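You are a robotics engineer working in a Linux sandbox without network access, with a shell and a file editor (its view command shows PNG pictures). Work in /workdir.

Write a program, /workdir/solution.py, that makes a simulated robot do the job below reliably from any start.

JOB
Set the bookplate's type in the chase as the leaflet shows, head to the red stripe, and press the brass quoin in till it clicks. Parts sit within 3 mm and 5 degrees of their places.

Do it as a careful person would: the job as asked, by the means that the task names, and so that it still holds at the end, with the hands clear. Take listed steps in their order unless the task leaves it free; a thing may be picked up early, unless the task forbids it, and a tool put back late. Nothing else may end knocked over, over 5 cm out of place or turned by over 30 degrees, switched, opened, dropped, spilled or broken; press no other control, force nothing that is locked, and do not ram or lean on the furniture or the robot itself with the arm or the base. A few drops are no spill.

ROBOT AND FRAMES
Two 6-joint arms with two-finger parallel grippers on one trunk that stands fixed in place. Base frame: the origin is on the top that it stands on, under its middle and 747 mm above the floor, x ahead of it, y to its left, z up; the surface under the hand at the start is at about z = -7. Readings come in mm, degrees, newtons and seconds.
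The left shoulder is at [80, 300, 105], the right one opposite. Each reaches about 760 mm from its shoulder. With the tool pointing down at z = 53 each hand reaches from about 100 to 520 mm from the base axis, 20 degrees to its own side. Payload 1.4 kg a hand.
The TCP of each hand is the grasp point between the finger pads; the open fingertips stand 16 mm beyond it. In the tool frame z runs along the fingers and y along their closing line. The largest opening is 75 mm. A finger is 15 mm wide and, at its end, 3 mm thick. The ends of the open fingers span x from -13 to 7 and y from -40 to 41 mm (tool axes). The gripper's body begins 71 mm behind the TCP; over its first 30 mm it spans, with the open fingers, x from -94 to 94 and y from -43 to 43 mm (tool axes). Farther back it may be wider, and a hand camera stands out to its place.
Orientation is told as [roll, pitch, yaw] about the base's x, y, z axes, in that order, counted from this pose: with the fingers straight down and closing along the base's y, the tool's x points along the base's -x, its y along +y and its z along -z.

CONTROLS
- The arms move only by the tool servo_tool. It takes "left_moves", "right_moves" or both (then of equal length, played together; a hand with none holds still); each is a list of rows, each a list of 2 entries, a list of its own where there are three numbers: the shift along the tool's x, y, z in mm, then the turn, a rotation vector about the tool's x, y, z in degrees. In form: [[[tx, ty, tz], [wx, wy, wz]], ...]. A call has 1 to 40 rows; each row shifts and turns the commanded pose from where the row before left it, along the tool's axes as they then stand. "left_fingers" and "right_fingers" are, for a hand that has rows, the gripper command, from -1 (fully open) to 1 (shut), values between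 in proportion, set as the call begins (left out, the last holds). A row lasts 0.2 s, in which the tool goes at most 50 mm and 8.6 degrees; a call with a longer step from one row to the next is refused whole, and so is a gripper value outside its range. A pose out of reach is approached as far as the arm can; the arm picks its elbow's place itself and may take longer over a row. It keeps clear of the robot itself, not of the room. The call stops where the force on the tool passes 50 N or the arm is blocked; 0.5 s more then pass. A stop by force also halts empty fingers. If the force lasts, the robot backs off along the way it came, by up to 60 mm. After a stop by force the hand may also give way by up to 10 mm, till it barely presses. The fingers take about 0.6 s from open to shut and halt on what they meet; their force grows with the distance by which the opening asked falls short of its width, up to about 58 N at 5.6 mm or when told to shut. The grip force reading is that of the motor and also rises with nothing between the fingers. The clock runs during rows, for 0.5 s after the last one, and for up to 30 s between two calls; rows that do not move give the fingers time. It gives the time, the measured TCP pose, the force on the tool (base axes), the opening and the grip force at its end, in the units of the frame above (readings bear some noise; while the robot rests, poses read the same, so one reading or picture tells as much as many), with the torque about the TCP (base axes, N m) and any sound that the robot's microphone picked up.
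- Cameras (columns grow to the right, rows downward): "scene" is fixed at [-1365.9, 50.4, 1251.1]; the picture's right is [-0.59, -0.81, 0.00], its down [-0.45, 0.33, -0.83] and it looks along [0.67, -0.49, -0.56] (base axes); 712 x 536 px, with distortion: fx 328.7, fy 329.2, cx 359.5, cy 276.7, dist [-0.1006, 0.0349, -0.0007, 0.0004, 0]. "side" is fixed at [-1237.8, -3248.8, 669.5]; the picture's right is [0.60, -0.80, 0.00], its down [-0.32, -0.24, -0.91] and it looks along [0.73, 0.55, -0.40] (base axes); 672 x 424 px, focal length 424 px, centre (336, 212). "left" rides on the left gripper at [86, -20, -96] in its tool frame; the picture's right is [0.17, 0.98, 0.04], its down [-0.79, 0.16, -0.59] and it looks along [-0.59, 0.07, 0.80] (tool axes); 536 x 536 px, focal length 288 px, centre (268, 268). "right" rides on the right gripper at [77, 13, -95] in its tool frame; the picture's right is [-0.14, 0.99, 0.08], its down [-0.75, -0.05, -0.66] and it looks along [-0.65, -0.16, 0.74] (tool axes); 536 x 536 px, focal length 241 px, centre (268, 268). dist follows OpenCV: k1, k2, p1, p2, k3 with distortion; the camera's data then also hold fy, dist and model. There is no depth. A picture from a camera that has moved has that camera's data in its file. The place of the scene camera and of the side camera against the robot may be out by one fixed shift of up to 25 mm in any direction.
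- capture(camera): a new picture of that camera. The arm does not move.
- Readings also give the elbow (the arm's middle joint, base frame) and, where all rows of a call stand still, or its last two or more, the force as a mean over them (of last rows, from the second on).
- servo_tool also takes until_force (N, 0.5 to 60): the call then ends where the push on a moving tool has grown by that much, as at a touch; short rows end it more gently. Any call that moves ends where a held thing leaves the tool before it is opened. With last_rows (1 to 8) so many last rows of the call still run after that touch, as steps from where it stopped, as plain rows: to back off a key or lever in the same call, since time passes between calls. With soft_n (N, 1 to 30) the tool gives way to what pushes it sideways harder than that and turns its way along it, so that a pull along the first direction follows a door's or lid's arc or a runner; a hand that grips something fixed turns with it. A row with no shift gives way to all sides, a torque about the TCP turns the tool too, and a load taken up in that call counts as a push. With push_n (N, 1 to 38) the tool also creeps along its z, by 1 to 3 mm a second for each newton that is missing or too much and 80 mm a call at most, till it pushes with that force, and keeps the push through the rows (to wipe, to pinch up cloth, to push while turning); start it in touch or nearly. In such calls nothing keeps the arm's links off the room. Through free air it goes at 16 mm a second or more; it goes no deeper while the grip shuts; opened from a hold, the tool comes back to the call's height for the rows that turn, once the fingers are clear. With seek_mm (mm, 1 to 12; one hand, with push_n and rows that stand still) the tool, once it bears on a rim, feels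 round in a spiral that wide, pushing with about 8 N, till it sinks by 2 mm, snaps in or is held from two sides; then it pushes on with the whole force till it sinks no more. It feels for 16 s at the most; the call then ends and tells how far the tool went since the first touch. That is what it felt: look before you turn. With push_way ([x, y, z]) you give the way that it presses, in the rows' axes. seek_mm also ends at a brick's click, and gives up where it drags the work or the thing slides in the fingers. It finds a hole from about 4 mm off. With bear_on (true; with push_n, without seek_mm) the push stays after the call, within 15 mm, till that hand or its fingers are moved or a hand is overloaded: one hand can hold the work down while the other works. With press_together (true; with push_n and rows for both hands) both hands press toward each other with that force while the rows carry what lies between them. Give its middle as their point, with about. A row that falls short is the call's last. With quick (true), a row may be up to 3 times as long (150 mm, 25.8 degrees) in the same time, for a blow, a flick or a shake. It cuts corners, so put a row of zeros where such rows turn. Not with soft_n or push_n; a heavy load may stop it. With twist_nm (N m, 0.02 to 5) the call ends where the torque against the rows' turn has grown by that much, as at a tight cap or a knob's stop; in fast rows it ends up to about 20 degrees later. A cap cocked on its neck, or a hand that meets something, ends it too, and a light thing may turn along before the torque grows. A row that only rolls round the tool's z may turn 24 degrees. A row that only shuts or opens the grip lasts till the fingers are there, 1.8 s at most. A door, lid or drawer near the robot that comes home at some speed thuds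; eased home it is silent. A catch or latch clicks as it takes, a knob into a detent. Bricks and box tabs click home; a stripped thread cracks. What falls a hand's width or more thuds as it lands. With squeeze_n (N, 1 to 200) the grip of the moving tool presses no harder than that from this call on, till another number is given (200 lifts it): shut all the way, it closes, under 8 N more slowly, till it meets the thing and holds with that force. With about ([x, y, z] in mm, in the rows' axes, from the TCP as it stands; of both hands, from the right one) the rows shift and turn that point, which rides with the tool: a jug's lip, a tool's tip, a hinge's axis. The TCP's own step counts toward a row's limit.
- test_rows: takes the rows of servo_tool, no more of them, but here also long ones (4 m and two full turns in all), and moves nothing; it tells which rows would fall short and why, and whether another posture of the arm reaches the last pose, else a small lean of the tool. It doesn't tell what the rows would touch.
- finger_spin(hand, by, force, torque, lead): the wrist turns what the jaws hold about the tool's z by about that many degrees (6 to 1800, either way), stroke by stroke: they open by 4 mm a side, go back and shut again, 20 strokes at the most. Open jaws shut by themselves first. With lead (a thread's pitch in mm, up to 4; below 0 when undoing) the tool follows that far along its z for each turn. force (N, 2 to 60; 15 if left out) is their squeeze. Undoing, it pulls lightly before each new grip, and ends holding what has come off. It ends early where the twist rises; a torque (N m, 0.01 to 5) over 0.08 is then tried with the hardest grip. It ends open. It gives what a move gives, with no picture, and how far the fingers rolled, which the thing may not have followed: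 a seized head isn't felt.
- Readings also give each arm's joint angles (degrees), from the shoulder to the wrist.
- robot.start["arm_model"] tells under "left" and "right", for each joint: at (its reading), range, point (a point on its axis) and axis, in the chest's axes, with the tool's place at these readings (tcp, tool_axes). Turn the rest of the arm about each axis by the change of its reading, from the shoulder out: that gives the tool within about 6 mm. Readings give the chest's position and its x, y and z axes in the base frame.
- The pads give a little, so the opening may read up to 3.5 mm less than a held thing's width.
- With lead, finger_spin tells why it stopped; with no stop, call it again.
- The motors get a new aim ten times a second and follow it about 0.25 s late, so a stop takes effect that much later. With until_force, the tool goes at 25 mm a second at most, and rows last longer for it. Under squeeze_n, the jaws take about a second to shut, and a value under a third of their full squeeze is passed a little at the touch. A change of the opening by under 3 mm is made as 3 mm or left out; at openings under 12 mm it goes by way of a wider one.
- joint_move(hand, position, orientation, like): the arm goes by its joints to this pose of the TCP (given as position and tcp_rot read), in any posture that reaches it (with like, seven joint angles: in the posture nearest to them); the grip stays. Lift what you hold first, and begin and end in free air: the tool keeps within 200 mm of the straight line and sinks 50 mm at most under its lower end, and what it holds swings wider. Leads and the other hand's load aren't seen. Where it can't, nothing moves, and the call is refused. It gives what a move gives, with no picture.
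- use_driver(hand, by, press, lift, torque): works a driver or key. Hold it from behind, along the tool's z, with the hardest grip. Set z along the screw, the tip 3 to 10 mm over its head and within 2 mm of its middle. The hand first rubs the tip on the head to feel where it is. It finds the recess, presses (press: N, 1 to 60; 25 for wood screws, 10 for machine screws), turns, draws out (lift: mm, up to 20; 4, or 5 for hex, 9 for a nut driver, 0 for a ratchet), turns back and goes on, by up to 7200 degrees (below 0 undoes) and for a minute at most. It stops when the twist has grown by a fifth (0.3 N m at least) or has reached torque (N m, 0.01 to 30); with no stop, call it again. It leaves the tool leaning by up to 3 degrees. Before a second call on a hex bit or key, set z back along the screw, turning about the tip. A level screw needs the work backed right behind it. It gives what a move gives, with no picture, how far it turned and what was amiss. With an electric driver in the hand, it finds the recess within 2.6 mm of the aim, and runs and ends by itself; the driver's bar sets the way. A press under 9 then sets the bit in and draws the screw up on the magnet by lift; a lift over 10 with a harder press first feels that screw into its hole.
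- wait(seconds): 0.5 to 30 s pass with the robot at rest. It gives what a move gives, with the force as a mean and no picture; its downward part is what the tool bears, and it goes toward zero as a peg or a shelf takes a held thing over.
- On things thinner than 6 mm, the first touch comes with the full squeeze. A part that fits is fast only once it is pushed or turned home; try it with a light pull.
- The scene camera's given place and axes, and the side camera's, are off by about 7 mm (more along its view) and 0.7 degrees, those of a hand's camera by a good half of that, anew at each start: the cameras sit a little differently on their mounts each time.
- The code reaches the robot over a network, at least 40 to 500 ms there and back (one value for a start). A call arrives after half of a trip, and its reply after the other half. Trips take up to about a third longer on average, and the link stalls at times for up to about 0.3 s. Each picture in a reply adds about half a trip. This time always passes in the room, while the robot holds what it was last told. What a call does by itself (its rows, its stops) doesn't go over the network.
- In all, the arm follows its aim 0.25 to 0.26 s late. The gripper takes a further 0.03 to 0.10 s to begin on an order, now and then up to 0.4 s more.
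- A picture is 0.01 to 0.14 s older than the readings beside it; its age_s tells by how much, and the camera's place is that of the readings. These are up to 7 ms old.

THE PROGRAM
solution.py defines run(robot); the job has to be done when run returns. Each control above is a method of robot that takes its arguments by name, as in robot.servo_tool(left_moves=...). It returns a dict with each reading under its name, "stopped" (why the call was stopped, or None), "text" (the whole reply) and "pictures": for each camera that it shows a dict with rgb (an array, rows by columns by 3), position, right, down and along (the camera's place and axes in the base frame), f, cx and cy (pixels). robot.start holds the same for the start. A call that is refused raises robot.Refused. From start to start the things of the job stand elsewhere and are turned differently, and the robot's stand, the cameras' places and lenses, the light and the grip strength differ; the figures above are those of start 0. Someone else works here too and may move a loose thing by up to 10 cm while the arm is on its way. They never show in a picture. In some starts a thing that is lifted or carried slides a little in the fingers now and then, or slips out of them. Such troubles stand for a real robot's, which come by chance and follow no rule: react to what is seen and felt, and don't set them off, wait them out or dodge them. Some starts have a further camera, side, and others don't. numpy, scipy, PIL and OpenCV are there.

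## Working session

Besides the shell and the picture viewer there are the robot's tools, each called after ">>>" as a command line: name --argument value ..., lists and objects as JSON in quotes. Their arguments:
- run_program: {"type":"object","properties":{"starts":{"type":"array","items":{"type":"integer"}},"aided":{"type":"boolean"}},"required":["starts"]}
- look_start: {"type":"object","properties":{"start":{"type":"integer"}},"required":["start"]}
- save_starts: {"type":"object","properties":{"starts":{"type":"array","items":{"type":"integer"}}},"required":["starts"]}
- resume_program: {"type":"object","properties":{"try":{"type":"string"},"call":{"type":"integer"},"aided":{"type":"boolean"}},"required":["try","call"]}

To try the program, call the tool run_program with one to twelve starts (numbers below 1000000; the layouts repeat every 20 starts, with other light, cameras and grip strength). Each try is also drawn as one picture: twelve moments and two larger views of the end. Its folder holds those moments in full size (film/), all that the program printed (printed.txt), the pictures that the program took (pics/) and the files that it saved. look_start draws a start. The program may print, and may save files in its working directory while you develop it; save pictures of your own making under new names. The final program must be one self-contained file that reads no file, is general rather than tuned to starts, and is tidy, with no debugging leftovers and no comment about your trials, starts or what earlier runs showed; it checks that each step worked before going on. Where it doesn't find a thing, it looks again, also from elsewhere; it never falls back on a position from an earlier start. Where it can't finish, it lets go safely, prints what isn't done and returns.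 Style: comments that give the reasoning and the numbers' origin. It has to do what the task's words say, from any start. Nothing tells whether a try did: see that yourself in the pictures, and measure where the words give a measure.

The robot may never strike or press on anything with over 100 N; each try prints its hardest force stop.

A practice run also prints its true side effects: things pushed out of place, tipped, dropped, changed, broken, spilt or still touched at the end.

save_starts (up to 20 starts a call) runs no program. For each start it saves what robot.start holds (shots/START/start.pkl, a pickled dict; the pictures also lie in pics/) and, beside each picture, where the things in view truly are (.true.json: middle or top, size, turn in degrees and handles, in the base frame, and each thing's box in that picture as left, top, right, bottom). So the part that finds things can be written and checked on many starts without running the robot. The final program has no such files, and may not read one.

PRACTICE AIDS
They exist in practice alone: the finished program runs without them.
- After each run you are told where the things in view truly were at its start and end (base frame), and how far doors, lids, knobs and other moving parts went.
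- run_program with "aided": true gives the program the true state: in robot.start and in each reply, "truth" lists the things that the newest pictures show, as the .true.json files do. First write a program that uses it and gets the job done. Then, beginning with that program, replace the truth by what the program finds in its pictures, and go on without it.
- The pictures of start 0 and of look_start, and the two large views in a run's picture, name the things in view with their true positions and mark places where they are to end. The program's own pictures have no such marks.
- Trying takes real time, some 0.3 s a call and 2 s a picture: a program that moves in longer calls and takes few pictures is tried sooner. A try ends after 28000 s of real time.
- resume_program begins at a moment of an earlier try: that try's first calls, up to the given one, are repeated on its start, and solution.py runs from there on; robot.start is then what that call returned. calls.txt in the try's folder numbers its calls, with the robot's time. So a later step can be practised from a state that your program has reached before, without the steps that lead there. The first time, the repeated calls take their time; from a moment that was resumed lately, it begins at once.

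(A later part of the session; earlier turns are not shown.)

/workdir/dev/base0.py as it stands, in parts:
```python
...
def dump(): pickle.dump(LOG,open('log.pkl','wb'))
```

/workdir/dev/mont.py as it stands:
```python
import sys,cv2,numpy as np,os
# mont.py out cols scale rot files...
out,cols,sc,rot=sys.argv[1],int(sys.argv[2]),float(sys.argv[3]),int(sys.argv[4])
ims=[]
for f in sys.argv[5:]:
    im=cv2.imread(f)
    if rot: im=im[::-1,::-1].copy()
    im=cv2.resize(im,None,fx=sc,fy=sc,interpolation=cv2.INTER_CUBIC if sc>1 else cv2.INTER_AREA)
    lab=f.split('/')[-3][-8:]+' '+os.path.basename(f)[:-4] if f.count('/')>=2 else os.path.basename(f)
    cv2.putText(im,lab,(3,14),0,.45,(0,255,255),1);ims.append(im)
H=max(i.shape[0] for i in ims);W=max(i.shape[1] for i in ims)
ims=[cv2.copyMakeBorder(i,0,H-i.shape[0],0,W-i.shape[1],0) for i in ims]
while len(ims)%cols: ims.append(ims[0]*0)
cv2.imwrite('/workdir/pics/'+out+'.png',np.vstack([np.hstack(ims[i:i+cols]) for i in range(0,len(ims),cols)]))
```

>>> run_program --starts '[0,5,26]' --aided true

```text
start 0: the program ran to its end; ended at 74 s after 58 calls; force stops 0; side effects: none; picture: runs/006_start0/film.png
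truly, at the start (base frame, mm): type chase middle [335.0, -98.0, 4.0], turned -75.0 degrees; letter e block middle [199.0, 121.0, 4.0], turned 127.0 degrees; letter x block middle [254.0, 42.0, 4.0], turned 27.0 degrees; letter i block middle [399.0, 266.0, 4.0], turned -26.0 degrees; letter b block middle [121.0, 164.0, 4.0], turned 69.0 degrees; letter r block middle [296.0, 286.0, 4.0], turned -86.0 degrees; letter i block middle [509.0, -332.0, 4.0], turned -60.0 degrees; letter s block middle [139.0, -81.0, 4.0], turned -153.0 degrees; wooden reglet middle [380.0, -218.0, 3.0], turned -159.0 degrees; metal furniture bar middle [521.0, -210.0, 3.0], turned -74.0 degrees; spring quoin middle [454.0, -38.0, 1.0], turned 106.0 degrees; letter f block middle [334.0, 217.0, 9.0], turned -77.0 degrees; letter p block middle [329.0, 160.0, 4.0], turned -103.0 degrees; linen cloth middle [414.0, -525.0, 14.0], its own corners [[384.0, -521.0, -6.0], [329.0, -613.0, 9.0], [532.0, -549.0, -6.0], [430.0, -457.0, -6.0]], 25% lying open; bookplate leaflet middle [582.0, 69.0, 116.0], turned -77.0 degrees; sample book leaflet middle [493.0, 230.0, -239.0], turned -51.0 degrees
truly, at the end (base frame, mm): type chase middle [335.0, -98.0, 4.0], turned -75.0 degrees; letter e block middle [199.0, 121.0, 4.0], turned 127.0 degrees; letter x block middle [254.0, 42.0, 4.0], turned 27.0 degrees; star block middle [231.0, -312.0, 4.0], turned -127.0 degrees; letter l block middle [185.0, 343.0, 4.0], turned 54.0 degrees; letter i block middle [399.0, 266.0, 4.0], turned -26.0 degrees; letter b block middle [121.0, 164.0, 4.0], turned 69.0 degrees; letter r block middle [296.0, 286.0, 4.0], turned -86.0 degrees; letter i block middle [509.0, -332.0, 4.0], turned -60.0 degrees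; letter s block middle [139.0, -81.0, 4.0], turned -153.0 degrees; wooden reglet middle [380.0, -218.0, 3.0], turned -159.0 degrees; metal furniture bar middle [521.0, -210.0, 3.0], turned -74.0 degrees; spring quoin middle [454.0, -38.0, 1.0], turned 106.0 degrees; letter f block middle [334.0, 217.0, 9.0], turned -77.0 degrees; letter p block middle [329.0, 160.0, 4.0], turned -103.0 degrees; bookplate leaflet middle [582.0, 69.0, 116.0], turned -77.0 degrees
[]
left t 37.0 cmd [211.8 300.  169.9] [ 0. -5.  0.] err [202.7 -73.  -10.8] [ 19.6  10.9 -76.9] F [-6.4, 3.4, -3.3] [24.4, 26.9, 0.0, 67.4, 88.0, 106.1, -53.4] None []
right t 38.8 cmd [ 318.6 -300.   177.1] [ 0. -3.  0.] err [ 1.2  0.4 -0.4] [ 0.1 -0.1 -0.1] F [3.0, -0.3, 0.9] [0.0, 5.2, 0.0, 86.9, 84.9, 89.9, 0.1] None []
right t 42.1 cmd [ 354.9 -256.7  179. ] [  3.   -0.5 -80. ] err [ 0.1  0.6 -0.2] [ 0.1 -0.   0.1] F [0.1, -0.7, -0.7] [0.0, 5.0, 0.0, 87.1, 84.9, 89.8, 79.9] None []
right t 44.1 cmd [ 250.3 -290.4  165.9] [   4.8    1.3 -114.9] err [ 1.2 -0.3 -0.7] [-0.1  0.1  0.2] F [2.3, 0.7, 2.9] [-9.9, -24.7, 0.0, 114.9, 84.8, 90.1, 104.9] None []
right t 48.1 cmd [ 190.5 -300.   161. ] [ 0. -5.  0.] err [-0.1 -0.8 -0.3] [ 0.2 -0.  -0.4] F [0.1, -0.4, -1.3] [-0.6, -25.1, 0.0, 115.2, 84.9, 89.8, -0.2] None []
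right t 52.5 cmd [ 239.3 -246.5  165.5] [ -4.9   0.9 130. ] err [ 0.7 -1.3 -0.2] [-0.1 -0.3 -0.1] F [1.1, 1.2, 2.2] [29.6, -25.3, 0.0, 115.3, 84.7, 90.1, -100.3] None []
right t 55.0 cmd [ 187.1 -204.1  170.4] [-2.5 -4.3 75.1] err [ 0.4 -0.5 -1.5] [-0.1 -0.1  0.2] F [0.8, -0.6, -1.0] [45.0, -20.0, 0.0, 110.4, 84.7, 90.2, -30.2] None []
right t 57.4 cmd [ 299.2 -122.1  179. ] [ -3.   -0.5 125. ] err [-0.6 -0.2 -0.1] [ 0.1 -0.1 -0.3] F [-2.6, -1.8, -2.1] [45.0, 4.8, 0.0, 87.3, 84.8, 90.0, -79.7] None []
right t 60.6 cmd [ 242.9 -117.1  177.1] [ 0. -3. 45.] err [ 0.3 -1.2 -1.1] [ 0.  -0.1  0.1] F [-1.0, -1.8, -2.0] [44.8, 4.8, 0.0, 87.5, 84.6, 90.0, -0.3] None []
right t 63.3 cmd [231.4 -74.7 178.3] [  2.6  -1.5 -15. ] err [ 0.6 -0.  -0.4] [-0.   0.2  0.2] F [2.2, 1.4, 2.0] [44.9, 5.2, 0.0, 86.9, 85.1, 89.9, 59.7] None []
right t 66.1 cmd [ 316.1 -230.2  177.4] [-1.5 -2.6 50. ] err [ 0.3 -0.4 -0.7] [ 0.1 -0.2 -0.2] F [-1.5, -0.6, -0.8] [19.9, 4.9, 0.0, 87.3, 84.6, 90.0, -29.9] None []
right t 67.8 cmd [ 283.  -242.2   79.5] [ 0.  0. 50.] err [ 0.2  1.1 -1.1] [-0.   0.   0.1] F [2.2, 1.3, 1.0] [20.3, 0.2, 0.0, 115.1, 64.8, 90.0, -29.8] None []
right t 70.5 cmd [ 385.7 -298.7  138.6] [-11.   24.6 105.4] err [ 0.8  0.6 -0.4] [ 0.1  0.1 -0.1] F [-0.6, -0.8, -0.9] [20.0, 0.3, 0.0, 109.6, 60.2, 114.9, -89.8] None []
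right t 72.7 cmd [310.4 -91.6 138.6] [ 11.   24.6 -65.4] err [  56.5 -152.1   -0.7] [-22.1  -8.2 130.4] F [4.4, 1.5, 1.3] [23.5, 23.3, 0.0, 78.6, 87.7, 106.1, -36.1] None []
right t 74.1 cmd [ 211.8 -300.   169.9] [ 0. -5.  0.] err [192.4  69.1 -14.5] [-19.5  11.8  73.8] F [0.7, 0.6, 0.2] [24.4, 25.5, 0.0, 70.4, 87.5, 106.3, -50.1] None []

start 5: the program ran to its end; ended at 71 s after 58 calls; force stops 0; side effects: none; picture: runs/006_start5/film.png
truly, at the start (base frame, mm): type chase middle [358.0, 73.0, 3.0], turned 174.0 degrees; star block middle [218.0, 340.0, 3.0], turned 122.0 degrees; letter e block middle [170.0, 191.0, 3.0], turned -116.0 degrees; letter x block middle [174.0, -216.0, 3.0], turned 154.0 degrees; letter i block middle [441.0, 456.0, 3.0], turned 23.0 degrees; letter b block middle [196.0, 107.0, 3.0], turned 22.0 degrees; letter r block middle [135.0, 399.0, 3.0], turned 150.0 degrees; letter i block middle [318.0, -253.0, 3.0], turned 62.0 degrees; letter s block middle [367.0, 366.0, 3.0], turned 170.0 degrees; wooden reglet middle [400.0, -164.0, 2.0], turned -94.0 degrees; metal furniture bar middle [194.0, -99.0, 2.0], turned 131.0 degrees; spring quoin middle [620.0, -131.0, -1.0], turned 136.0 degrees; letter p block middle [404.0, 238.0, 8.0], turned -137.0 degrees; linen cloth middle [326.0, -387.0, 12.0], its own corners [[297.0, -378.0, -9.0], [228.0, -460.0, 7.0], [439.0, -430.0, -9.0], [353.0, -322.0, -9.0]], 25% lying open; letter f block middle [288.0, 382.0, 3.0], turned -67.0 degrees; bookplate leaflet middle [600.0, 190.0, 132.0], turned -83.0 degrees
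truly, at the end (base frame, mm): type chase middle [358.0, 73.0, 3.0], turned 174.0 degrees; star block middle [218.0, 340.0, 3.0], turned 122.0 degrees; letter e block middle [170.0, 191.0, 3.0], turned -116.0 degrees; letter x block middle [174.0, -216.0, 3.0], turned 154.0 degrees; letter i block middle [441.0, 456.0, 3.0], turned 23.0 degrees; letter b block middle [196.0, 107.0, 3.0], turned 22.0 degrees; letter r block middle [135.0, 399.0, 3.0], turned 150.0 degrees; letter i block middle [318.0, -253.0, 3.0], turned 62.0 degrees; letter s block middle [367.0, 366.0, 3.0], turned 170.0 degrees; wooden reglet middle [400.0, -164.0, 2.0], turned -94.0 degrees; metal furniture bar middle [194.0, -99.0, 2.0], turned 131.0 degrees; letter p block middle [404.0, 238.0, 8.0], turned -137.0 degrees; bookplate leaflet middle [600.0, 190.0, 132.0], turned -83.0 degrees; linen cloth middle [326.0, -387.0, 12.0], its own corners [[297.0, -378.0, -9.0], [228.0, -460.0, 7.0], [439.0, -430.0, -9.0], [353.0, -322.0, -9.0]], 25% lying open; letter f block middle [288.0, 382.0, 3.0], turned -67.0 degrees; spray bottle middle [187.0, 572.0, 126.0], turned -86.0 degrees
[]
left t 35.1 cmd [211.8 300.  169.9] [ 0. -5.  0.] err [193.  -67.7 -15. ] [ 19.2  11.7 -73.3] F [-2.8, 1.2, -2.9] [24.0, 25.7, 0.0, 70.3, 87.5, 106.1, -50.0] None []
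right t 36.8 cmd [ 318.6 -300.   177.1] [ 0. -3.  0.] err [ 1.6  0.1 -0.5] [ 0.1  0.1 -0.1] F [4.0, 0.9, 2.8] [0.0, 5.5, 0.0, 86.7, 85.0, 89.9, 0.1] None []
right t 40.0 cmd [ 354.9 -256.7  179. ] [  3.   -0.5 -80. ] err [-0.7 -0.2  0.4] [ 0.1 -0.   0. ] F [-1.9, -0.5, -1.0] [-0.1, 4.8, 0.0, 87.1, 85.0, 89.9, 79.9] None []
right t 41.9 cmd [ 250.3 -290.4  165.9] [   4.8    1.3 -114.9] err [ 2.7 -0.   1.8] [-0.1 -0.2  0.3] F [1.7, -0.8, 1.0] [-9.8, -24.4, 0.0, 114.3, 85.0, 90.0, 104.8] None []
right t 45.9 cmd [ 190.5 -300.   161. ] [ 0. -5.  0.] err [ 0.7 -0.9 -1.3] [ 0.2 -0.  -0.2] F [0.5, 1.7, 1.2] [-0.6, -25.0, 0.0, 115.3, 84.6, 89.8, -0.4] None []
right t 50.2 cmd [ 239.3 -246.5  165.5] [ -4.9   0.9 130. ] err [ 0.5 -0.1 -0.5] [-0.  -0.4 -0.1] F [1.3, -0.7, 0.6] [30.0, -25.2, 0.0, 115.3, 84.6, 90.2, -99.9] None []
right t 52.5 cmd [ 187.1 -204.1  170.4] [-2.5 -4.3 75.1] err [ 0.  -0.1 -0.2] [-0.1 -0.1  0.3] F [1.0, 0.8, 0.6] [45.2, -20.0, 0.0, 110.0, 85.0, 90.1, -30.1] None []
right t 54.8 cmd [ 299.2 -122.1  179. ] [ -3.   -0.5 125. ] err [-0.1 -1.   0.5] [ 0.1 -0.1  0.1] F [2.3, 2.6, 1.8] [44.9, 4.7, 0.0, 87.3, 84.9, 90.0, -80.1] None []
right t 57.9 cmd [ 242.9 -117.1  177.1] [ 0. -3. 45.] err [-0.3 -0.9 -0. ] [-0.1 -0.   0.1] F [1.9, 2.9, 1.0] [45.0, 4.9, 0.0, 87.1, 85.1, 90.1, -0.2] None []
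right t 60.4 cmd [231.4 -74.7 178.3] [  2.6  -1.5 -15. ] err [-0.1 -0.5 -1.1] [ 0.  -0.2  0. ] F [0.5, -1.0, 0.1] [45.0, 4.7, 0.0, 87.6, 84.6, 90.1, 60.0] None []
right t 63.1 cmd [ 316.1 -230.2  177.4] [-1.5 -2.6 50. ] err [ 0.6 -1.2  0.4] [ 0.1 -0.1 -0. ] F [-2.1, -0.5, -1.6] [19.8, 5.0, 0.0, 86.9, 85.0, 89.9, -30.2] None []
right t 64.6 cmd [ 283.  -242.2   79.5] [ 0.  0. 50.] err [ 0.9 -1.2  1.6] [ 0.1 -0.1 -0.1] F [2.1, 0.3, 0.3] [19.7, -0.1, 0.0, 114.7, 65.2, 89.9, -30.2] None []
right t 67.2 cmd [ 385.7 -298.7  138.6] [-11.   24.6 105.4] err [-0.2 -0.  -0.2] [-0.1  0.2 -0.2] F [-4.0, -1.4, -1.9] [20.0, 0.2, 0.0, 109.8, 60.2, 115.0, -89.8] None []
right t 69.3 cmd [310.4 -91.6 138.6] [ 11.   24.6 -65.4] err [  55.8 -152.    -1.1] [-21.7  -8.1 129.8] F [-3.3, -0.3, -1.2] [23.4, 23.6, 0.0, 78.4, 88.0, 105.8, -35.6] None []
right t 70.4 cmd [ 211.8 -300.   169.9] [ 0. -5.  0.] err [184.   66.8 -19.6] [-18.8  12.8  69.8] F [-3.0, -2.8, -2.1] [24.1, 25.3, 0.0, 72.0, 87.7, 105.9, -46.2] None []

start 26: the program ran to its end; ended at 79 s after 58 calls; force stops 0; side effects: none; picture: runs/006_start26/film.png
truly, at the start (base frame, mm): type chase middle [295.0, -90.0, 7.0], turned 5.0 degrees; star block middle [269.0, -287.0, 6.0], turned 156.0 degrees; letter e block middle [331.0, 274.0, 6.0], turned 134.0 degrees; letter x block middle [173.0, -173.0, 6.0], turned 38.0 degrees; star block middle [369.0, 199.0, 6.0], turned -128.0 degrees; letter l block middle [8.0, 134.0, 6.0], turned -59.0 degrees; letter b block middle [228.0, 155.0, 6.0], turned -43.0 degrees; letter r block middle [274.0, 355.0, 6.0], turned -51.0 degrees; letter i block middle [352.0, -252.0, 6.0], turned 157.0 degrees; letter s block middle [484.0, 235.0, 6.0],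 turned 103.0 degrees; wooden reglet middle [334.0, -377.0, 5.0], turned 54.0 degrees; metal furniture bar middle [613.0, -327.0, 5.0], turned 14.0 degrees; spring quoin middle [422.0, -389.0, 3.0], turned 124.0 degrees; letter f block middle [327.0, 162.0, 13.0], turned -121.0 degrees; glue bottle middle [561.0, 405.0, 83.0], turned -133.0 degrees; letter p block middle [409.0, 126.0, 8.0], turned -94.0 degrees
truly, at the end (base frame, mm): type chase middle [295.0, -90.0, 7.0], turned 5.0 degrees; star block middle [269.0, -287.0, 6.0], turned 156.0 degrees; letter e block middle [331.0, 274.0, 6.0], turned 134.0 degrees; letter x block middle [173.0, -173.0, 6.0], turned 38.0 degrees; star block middle [369.0, 199.0, 6.0], turned -128.0 degrees; letter l block middle [8.0, 134.0, 6.0], turned -59.0 degrees; letter i block middle [228.0, 56.0, 6.0], turned 151.0 degrees; letter b block middle [228.0, 155.0, 6.0], turned -43.0 degrees; letter r block middle [274.0, 355.0, 6.0], turned -51.0 degrees; letter i block middle [352.0, -252.0, 6.0], turned 157.0 degrees; letter s block middle [484.0, 235.0, 6.0], turned 103.0 degrees; wooden reglet middle [334.0, -377.0, 5.0], turned 54.0 degrees; metal furniture bar middle [613.0, -327.0, 5.0], turned 14.0 degrees; spring quoin middle [422.0, -389.0, 3.0], turned 124.0 degrees; letter f block middle [327.0, 162.0, 13.0], turned -121.0 degrees; letter p block middle [409.0, 126.0, 8.0], turned -94.0 degrees
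 -35.6] None []
left t 39.4 cmd [211.8 300.  169.9] [ 0. -5.  0.] err [193.4 -68.3 -15.3] [ 19.1  11.8 -73.2] F [-2.7, 2.0, -1.1] [24.0, 25.9, 0.0, 70.0, 87.7, 106.0, -49.9] None []
right t 41.4 cmd [ 318.6 -300.   177.1] [ 0. -3.  0.] err [1.1 0.1 0.3] [ 0.1 -0.  -0.3] F [2.7, 0.0, 2.3] [-0.1, 5.2, 0.0, 86.7, 85.0, 89.9, 0.2] None []
right t 44.9 cmd [ 354.9 -256.7  179. ] [  3.   -0.5 -80. ] err [-1.1 -0.  -0.8] [ 0.  -0.   0.3] F [1.8, -0.3, 0.5] [0.0, 4.7, 0.0, 87.5, 84.7, 90.0, 79.7] None []
right t 47.0 cmd [ 250.3 -290.4  165.9] [   4.8    1.3 -114.9] err [ 0.4  0.8 -1.3] [-0.1 -0.2  0.1] F [0.4, -0.1, 1.4] [-9.7, -25.1, 0.0, 115.4, 84.6, 90.0, 105.2] None []
right t 51.2 cmd [ 190.5 -300.   161. ] [ 0. -5.  0.] err [ 0.4 -0.9  0.1] [ 0.2 -0.2 -0.4] F [2.4, -0.8, 1.2] [-0.6, -25.1, 0.0, 115.0, 84.9, 89.8, -0.2] None []
right t 55.8 cmd [ 239.3 -246.5  165.5] [ -4.9   0.9 130. ] err [-0.1  0.3 -0.1] [ 0.1 -0.3 -0.2] F [1.2, 0.7, 2.2] [30.2, -25.2, 0.0, 115.2, 84.8, 90.1, -99.7] None []
right t 58.4 cmd [ 187.1 -204.1  170.4] [-2.5 -4.3 75.1] err [ 1.1 -0.  -2.1] [-0.1  0.   0.1] F [-0.5, 0.2, -0.9] [44.8, -19.9, 0.0, 110.4, 84.6, 90.0, -30.3] None []
right t 61.0 cmd [ 299.2 -122.1  179. ] [ -3.   -0.5 125. ] err [-1.2  1.4  0.2] [ 0.2 -0.2 -0.3] F [-2.6, -1.3, -1.8] [45.3, 4.9, 0.0, 87.1, 84.8, 90.0, -79.4] None []
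right t 64.4 cmd [ 242.9 -117.1  177.1] [ 0. -3. 45.] err [0.4 0.5 0.2] [-0.   0.   0.2] F [-1.7, -1.7, -2.5] [45.0, 5.1, 0.0, 86.8, 85.0, 90.0, -0.2] None []
right t 67.2 cmd [231.4 -74.7 178.3] [  2.6  -1.5 -15. ] err [-0.  -0.6  0.1] [-0.1  0.   0.2] F [-0.9, -1.6, -1.2] [45.0, 5.0, 0.0, 86.9, 85.1, 90.1, 59.8] None []
right t 70.2 cmd [ 316.1 -230.2  177.4] [-1.5 -2.6 50. ] err [0.3 0.2 0.9] [ 0.  -0.1 -0.1] F [0.7, 0.6, 1.5] [20.0, 5.0, 0.0, 86.8, 85.0, 90.0, -29.8] None []
right t 72.0 cmd [ 283.  -242.2   79.5] [ 0.  0. 50.] err [-0.4 -1.2  0.4] [-0.   0.1 -0.1] F [2.5, 1.3, 0.7] [19.7, -0.1, 0.0, 115.0, 65.2, 90.0, -30.2] None []
right t 74.8 cmd [ 385.7 -298.7  138.6] [-11.   24.6 105.4] err [ 1.6  0.6 -2.3] [ 0.3 -0.  -0. ] F [2.4, 1.7, 0.8] [19.9, 0.3, 0.0, 110.1, 59.5, 114.7, -90.0] None []
right t 77.2 cmd [310.4 -91.6 138.6] [ 11.   24.6 -65.4] err [  56.3 -152.4   -1.3] [-22.2  -8.  130.2] F [0.2, 0.3, 1.5] [23.5, 23.4, 0.0, 78.7, 87.6, 106.2, -35.8] None []
right t 78.8 cmd [ 211.8 -300.   169.9] [ 0. -5.  0.] err [193.7  68.9 -14.4] [-19.2  11.7  73.9] F [1.3, 1.0, 0.7] [24.2, 25.7, 0.0, 70.1, 87.6, 106.1, -50.4] None []
```

```bash
cd /workdir; ls runs/006_start5; python3 dev/mont.py m 6 0.55 1 $(ls runs/006_start5/pics/*.png | grep -v 000_)
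```

```text
calls.txt
film
film.png
log.pkl
pics
printed.txt
solution.py
```

View /workdir/pics/m.png

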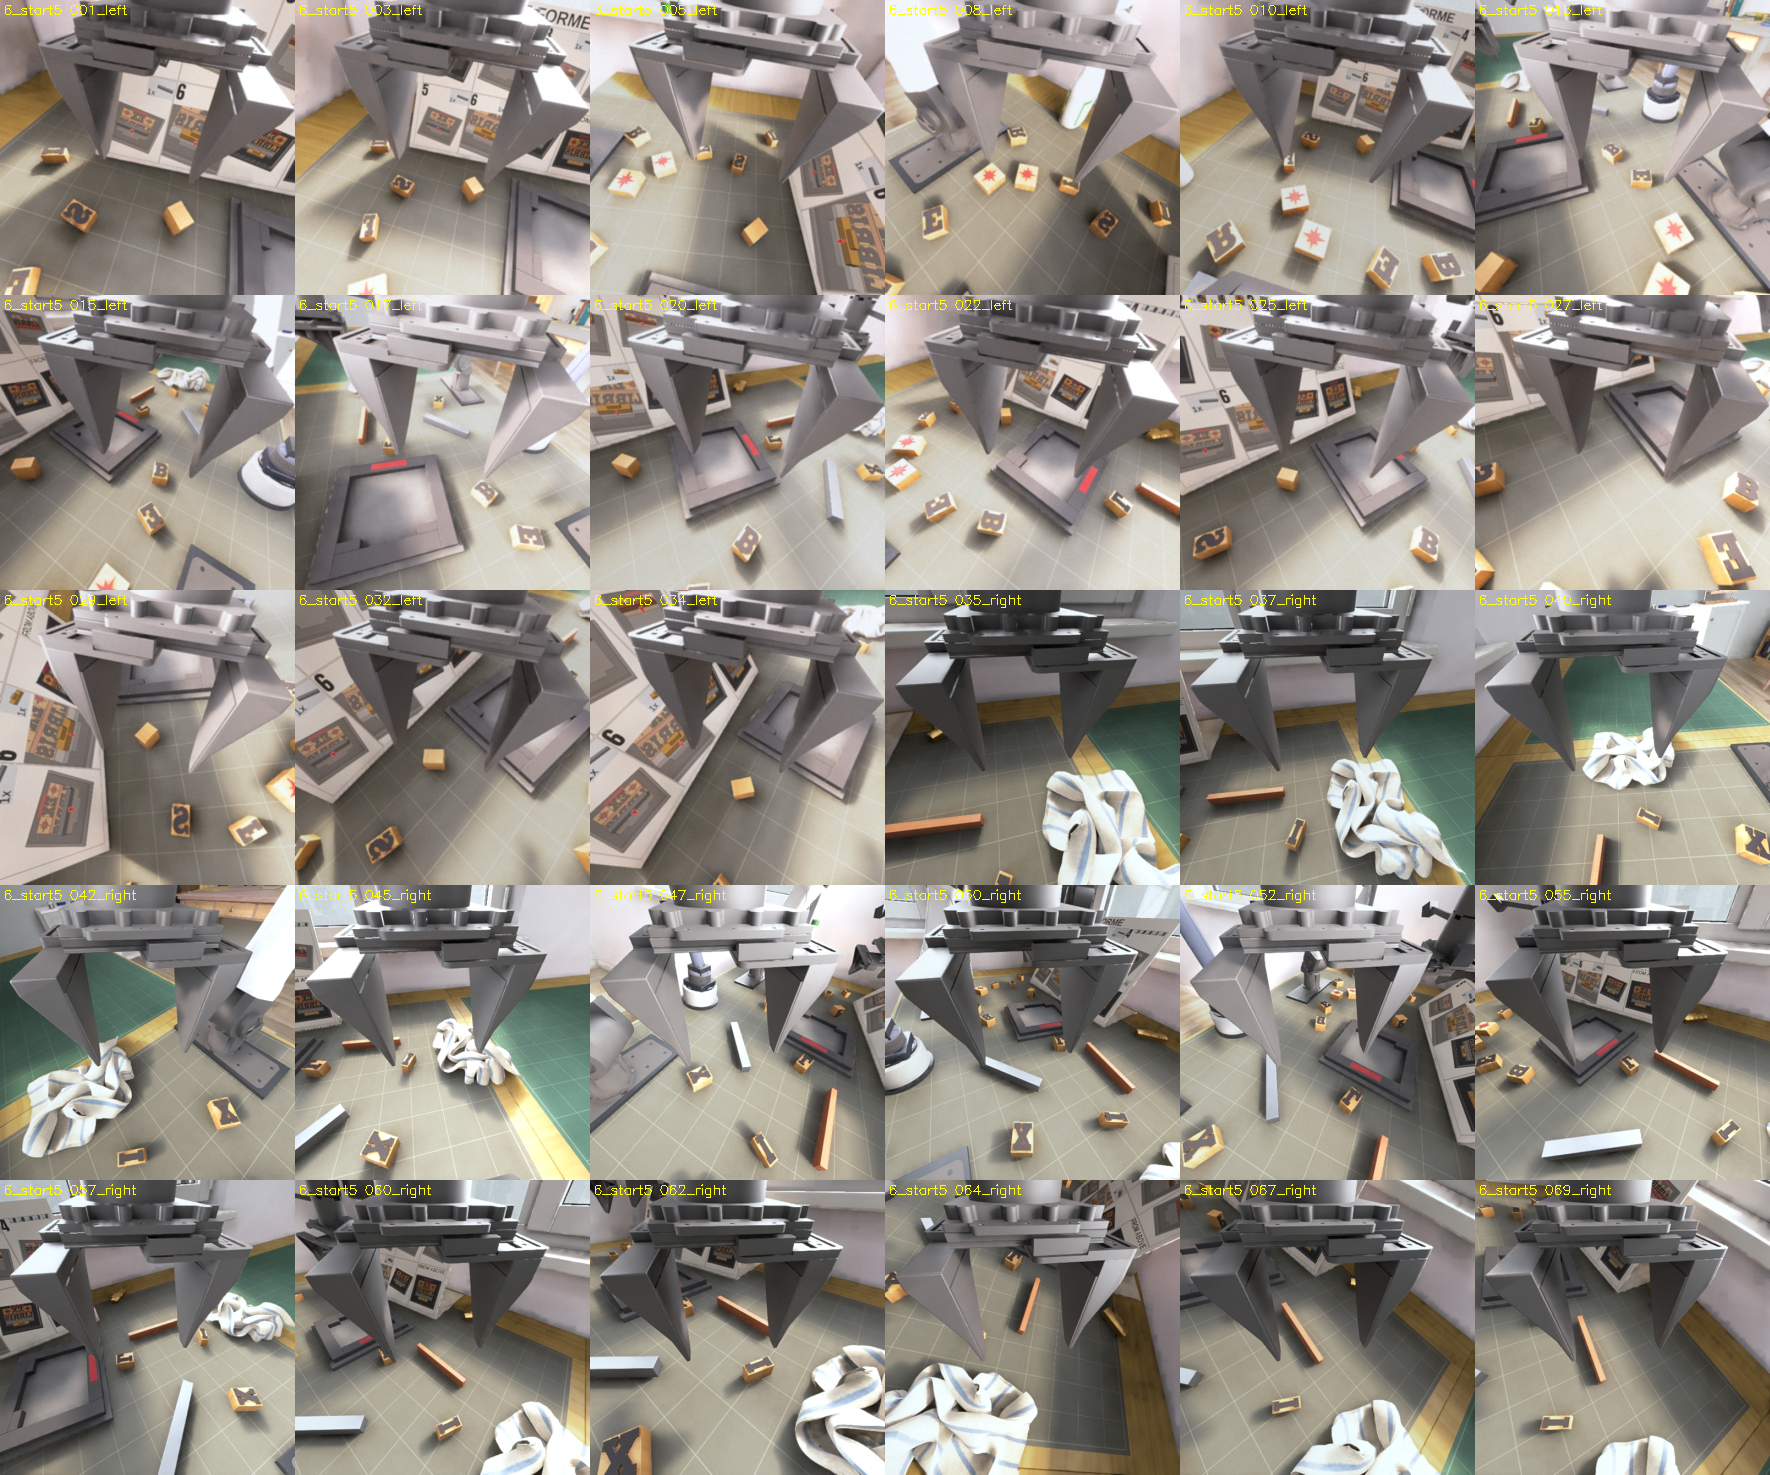

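```bash
cd /workdir/dev && cat > grid0.py <<'E'
import numpy as np, cv2, pickle, time
from base0 import *
def ridges(rgb,sig=1.1):
    g=np.log(rgb.astype(np.float32).mean(2)+20)
    s=cv2.GaussianBlur(g,(0,0),sig)
    k1=np.float32([[-.5,0,.5]]);k2=np.float32([[1,-2,1]])
    gx=cv2.filter2D(s,-1,k1);gy=cv2.filter2D(s,-1,k1.T)
    xx=cv2.filter2D(s,-1,k2);yy=cv2.filter2D(s,-1,k2.T);xy=cv2.filter2D(gx,-1,k1.T)
    a,b=[cv2.GaussianBlur(v,(0,0),1.0) for v in (yy-xx,-2*xy)]
    ang=.5*np.arctan2(b,a);nx=np.cos(ang);ny=np.sin(ang)
    cur=-(xx*nx*nx+2*xy*nx*ny+yy*ny*ny)
    t=(gx*nx+gy*ny)/np.maximum(cur,1e-6)
    Y,X=np.indices(g.shape,dtype=np.float32)
    lo=cv2.remap(s,X-3.5*nx,Y-3.5*ny,1,borderMode=1);hi=cv2.remap(s,X+3.5*nx,Y+3.5*ny,1,borderMode=1)
    up=s-np.maximum(lo,hi)
    ok=(cur>.003)&(abs(t)<.7)&(up>.012)&(abs(lo-hi)<.03+.5*up)&(np.hypot(a,b)>.0015)
    ok[:4]=ok[-4:]=0;ok[:,:4]=ok[:,-4:]=0
    return ok,X+t*nx,Y+t*ny,ang
def segments(rgb):
    ok,X,Y,ang=ridges(rgb)
    segs=[];used=np.zeros(ok.shape,bool)
    c=[]
    for k in range(8):
        m=ok&(np.cos(2*(ang-k*np.pi/8))>np.cos(np.radians(44)))
        n,lab,st,_=cv2.connectedComponentsWithStats(m.astype(np.uint8))
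        for i in np.nonzero(st[:,4]>=12)[0]:
            if i==0: continue
            x,y,w,h=st[i,:4];yy,xx=np.nonzero(lab[y:y+h,x:x+w]==i);c.append((yy+y,xx+x))
    for yy,xx in sorted(c,key=lambda v:-len(v[0])):
        if used[yy,xx].mean()>.3: continue
        P=np.c_[X[yy,xx],Y[yy,xx]].astype(float);m=P.mean(0);w,v=np.linalg.eigh(np.cov((P-m).T))
        L=np.sqrt(12*w[1])
        if w[0]>.35**2 or L<11: continue
        used[yy,xx]=True
        segs.append([m-v[:,1]*L/2,m+v[:,1]*L/2])
    return np.array(segs).reshape(-1,2,2)
if __name__=='__main__':
    ims=[]
    for run,i in(('006_start5',3),('006_start5',8),('006_start5',24),('006_start0',1),('006_start26',20),('006_start26',6)):
        L=pickle.load(open(f'/workdir/runs/{run}/log.pkl','rb'))
        rgb=L[i]['pic']['rgb'];t=time.time();S=segments(rgb);print(len(S),time.time()-t)
        im=rgb[...,::-1].copy()
        for a,b in S: cv2.line(im,tuple(np.int32(a*16)),tuple(np.int32(b*16)),(0,0,255),1,cv2.LINE_AA,4)
        ims.append(im[::-1,::-1])
    cv2.imwrite('/workdir/pics/m.png',np.vstack([np.hstack(ims[:3]),np.hstack(ims[3:])]))
E
python3 grid0.py
```

```text
119 0.03629922866821289
92 0.02870464324951172
88 0.022255420684814453
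110 0.02102494239807129
102 0.021102428436279297
109 0.021613121032714844
```

View /workdir/pics/m.png

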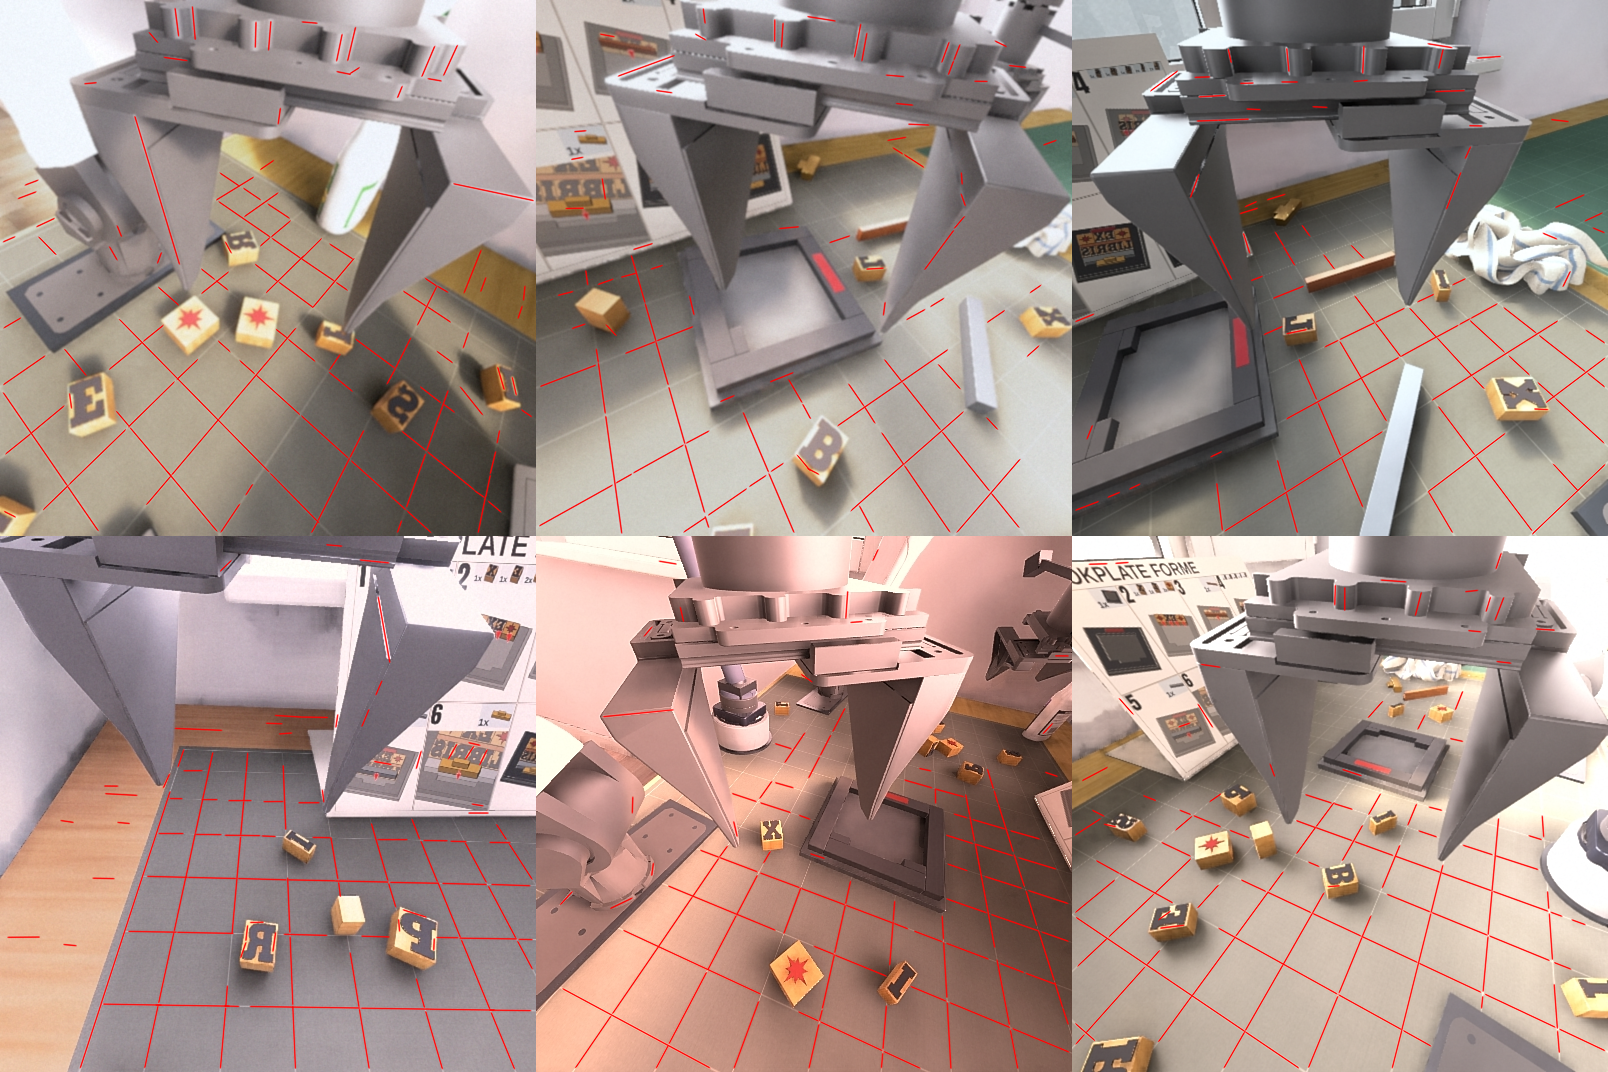

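```bash
cd /workdir/dev && cat > grid1.py <<'E'
from grid0 import *
from scipy.optimize import least_squares
np.set_printoptions(precision=2,suppress=True,linewidth=170)
def rv(v): return Rot.from_rotvec(v).as_matrix()
def rays(p,uv): return np.concatenate([(uv+.5-[p['cx'],p['cy']])/p['f'],np.ones(uv.shape[:-1]+(1,))],-1)
def camR(p):
    u,_,v=np.linalg.svd(np.c_[p['right'],p['down'],p['along']]);return u@v
def locate(p,z0):
    S=segments(p['rgb']);R=camR(p);D=rays(p,S)
    k=((D@R.T)[...,2]/np.linalg.norm(D,axis=2)).max(1)<-.4;S=S[k];D=D[k]
    L=np.linalg.norm(S[:,0]-S[:,1],axis=1)
    n=np.cross(D[:,0],D[:,1]);n/=np.linalg.norm(n,axis=1)[:,None]
    best=[]
    for a in np.arange(-8,8.1,1):
        for b in np.arange(-8,8.1,1):
            Q=rv(np.radians([a,b,0]))@R;m=n@Q.T;th=np.arctan2(m[:,1],m[:,0])
            d=(th[:,None]-th+np.pi/4)%(np.pi/2)-np.pi/4
            sc=(np.exp(-(d/.02)**2)*L).sum(1);i=sc.argmax();best.append((sc[i],a,b,(th[i]+np.pi/4)%(np.pi/2)-np.pi/4))
    _,a,b,yaw=max(best);Q=rv([0,0,-yaw])@rv(np.radians([a,b,0]))@R
    m=n@Q.T;fam=(abs(m[:,1])>abs(m[:,0])).astype(int);I=np.arange(len(n))
    f=lambda x:(n@(rv(x)@Q).T)[I,1-fam]*L**1.0
    k=abs(m[I,1-fam])<.04
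    x=least_squares(lambda x:f(x)[k],np.zeros(3),loss='cauchy',f_scale=.3).x;Q=rv(x)@Q
    k=abs((n@Q.T)[I,1-fam])<.03
    W=D@Q.T;u=(W[I,:,fam]/-W[...,2]).mean(1)
    h0=p['position'][2]-z0
    hs=np.arange(h0*.8,h0*1.2,.5)
    c=[(L*k*(fam==j))@np.exp(2j*np.pi*u[:,None]*hs/50) for j in(0,1)]
    i=(abs(c[0])+abs(c[1])).argmax();C=np.array([-np.angle(c[0][i])*50/2/np.pi,-np.angle(c[1][i])*50/2/np.pi,hs[i]])
    idx=np.round((u*C[2]+C[fam])/50)
    k&=abs(u*C[2]+C[fam]-50*idx)<4
    def res(x,pitch=(50,50)):
        Q2=rv(x[:3])@Q;C2=C+x[3:6];N=np.zeros((len(n),3));N[I,fam]=C2[2];N[:,2]=idx*np.array(pitch)[fam]-C2[fam];N=N@Q2
        return (np.einsum('ijk,ik->ij',D,N)/np.hypot(N[:,0],N[:,1])[:,None]*p['f']*np.sqrt(L/30)[:,None])[k].ravel()
    o=least_squares(res,np.zeros(6),loss='cauchy',f_scale=.3,x_scale=[.01]*3+[1]*3)
    o2=least_squares(lambda x:res(x,(50,50+x[6])),np.r_[o.x,0],loss='cauchy',f_scale=.3,x_scale=[.01]*3+[1]*4)
    return rv(o.x[:3])@Q,C+o.x[3:],k.sum(),np.median(abs(o.fun)),o2.x[6],np.median(abs(o2.fun)),(D[k],fam[k],idx[k],L[k])
if __name__=='__main__':
  for run,z0 in(('006_start5',-9),('006_start0',-7),('006_start26',-4)):
    L=pickle.load(open(f'/workdir/runs/{run}/log.pkl','rb'))
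    for i,e in enumerate(L):
        p=e['pic'];e['loc']=Q,C,n,r,an,r2,_=locate(p,z0)
        if i%3==0:print(run,e['h'],np.array(e['r'][e['h']+'_joint angles']).round(),Rot.from_matrix(Q@camR(p).T).as_euler('xyz',degrees=True),'h %.1f %.1f'%(C[2],p['position'][2]-z0),n,'%.2f aniso %.3f %.2f'%(r,an,r2))
    pickle.dump(L,open(f'/workdir/runs/{run}/loc.pkl','wb'))
E
python3 grid1.py
```

```text
006_start5 left [ 0. 25.  0. 73. 82. 90.  0.] [-2.78  0.27 -0.56] h 235.1 236.6 43 0.15 aniso -1.559 0.09
006_start5 left [-10. -25.   0. 115.  85.  90. 105.] [-1.4   0.11 -0.88] h 266.3 273.4 78 0.40 aniso -1.678 0.13
006_start5 left [ 45. -20.   0. 110.  85.  90. -30.] [-1.21  1.96 -0.58] h 252.9 268.0 54 0.28 aniso -1.681 0.11
006_start5 left [45.  5.  0. 87. 85. 90. 59.] [-0.36  1.8  -0.54] h 278.4 280.4 58 0.14 aniso -1.676 0.12
006_start5 left [ 20.   0.   0. 110.  60. 115. -90.] [-2.92  1.28 -1.27] h 243.8 263.2 51 0.21 aniso -1.566 0.11
006_start5 right [ 0. 25.  0. 73. 82. 90.  0.] [ 0.61 -1.98 -1.15] h 222.3 233.2 45 0.21 aniso -0.935 0.23
006_start5 right [-10. -24.   0. 114.  85.  90. 105.] [-0.1  -2.22 -1.03] h 265.2 272.2 82 0.26 aniso -0.404 0.23
006_start5 right [ 45. -20.   0. 110.  85.  90. -30.] [ 1.59 -0.99 -1.26] h 252.0 265.7 55 0.22 aniso -1.600 0.12
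006_start5 right [45.  5.  0. 88. 85. 90. 60.] [ 1.4  -1.26 -1.24] h 274.5 277.4 48 0.12 aniso -1.581 0.09
006_start5 right [ 20.   0.   0. 110.  60. 115. -90.] [ 1.19 -1.29 -0.96] h 259.8 260.2 57 0.12 aniso 0.031 0.11
006_start0 left [ 0. 25.  0. 71. 84. 90.  0.] [ 1.31 -1.95 -9.46] h 228.7 240.6 56 0.10 aniso -1.474 0.08
006_start0 left [ -9. -25.   0. 115.  85.  90. 106.] [ 1.72 -1.04 -9.32] h 253.8 272.1 55 0.20 aniso -1.664 0.08
006_start0 left [ 45. -20.   0. 110.  85.  90. -30.] [-1.94 -2.61 -9.15] h 244.5 265.8 87 0.40 aniso -1.611 0.10
006_start0 left [45.  5.  0. 87. 85. 90. 60.] [ 0.58 -2.62 -9.21] h 264.6 278.6 90 0.18 aniso -1.730 0.09
006_start0 left [ 20.   0.   0. 110.  60. 115. -90.] [-0.37 -2.22 -9.58] h 254.9 262.2 77 0.12 aniso 0.366 0.10
006_start0 right [ 0. 25.  0. 73. 82. 90.  0.] [  0.7    0.58 -10.42] h 232.3 231.7 77 0.41 aniso -1.745 0.10
006_start0 right [-10. -25.   0. 115.  85.  90. 105.] [ -0.43  -1.25 -10.01] h 264.7 269.0 93 0.29 aniso -1.674 0.09
006_start0 right [ 45. -20.   0. 110.  85.  90. -30.] [  0.32   0.36 -10.71] h 256.6 263.6 66 0.53 aniso -1.643 0.09
006_start0 right [45.  5.  0. 87. 85. 90. 60.] [ -0.67  -0.21 -10.61] h 274.4 277.8 72 0.12 aniso -1.698 0.12
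006_start0 right [ 20.   0.   0. 110.  60. 115. -90.] [ -0.18   0.47 -10.51] h 258.6 259.1 89 0.12 aniso -1.682 0.10
006_start26 left [ 0. 25.  0. 72. 83. 90.  0.] [-1.13 -0.49 -6.14] h 238.6 236.1 46 0.14 aniso -1.515 0.07
006_start26 left [-10. -25.   0. 115.  85.  90. 104.] [-0.4  -1.67 -6.49] h 272.1 268.5 54 0.26 aniso -1.653 0.09
006_start26 left [ 45. -20.   0. 111.  85.  90. -30.] [-1.37  0.36 -6.09] h 254.5 263.3 80 0.24 aniso -1.596 0.09
006_start26 left [45.  5.  0. 87. 85. 90. 60.] [-1.06  0.51 -6.02] h 280.9 276.5 78 0.12 aniso -1.658 0.10
006_start26 left [ 20.  -0.   0. 110.  60. 115. -90.] [-1.77 -0.65 -6.58] h 261.2 261.8 60 0.10 aniso -0.051 0.11
006_start26 right [ 0. 25.  0. 73. 82. 90.  0.] [-0.48  0.29 -6.97] h 227.4 229.7 86 0.41 aniso -1.656 0.10
006_start26 right [-10. -25.   0. 115.  85.  90. 105.] [-0.89  0.38 -7.06] h 254.2 266.7 77 0.38 aniso -1.683 0.08
006_start26 right [ 45. -20.   0. 110.  85.  90. -30.] [ 0.18 -0.41 -7.17] h 251.2 259.9 63 0.55 aniso -1.669 0.09
006_start26 right [45.  5.  0. 87. 85. 90. 60.] [-0.99 -0.46 -7.32] h 271.0 275.8 81 0.15 aniso -1.680 0.11
006_start26 right [ 20.   0.   0. 110.  60. 115. -90.] [-0.35 -0.24 -7.  ] h 255.4 256.6 87 0.14 aniso -1.662 0.09
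```

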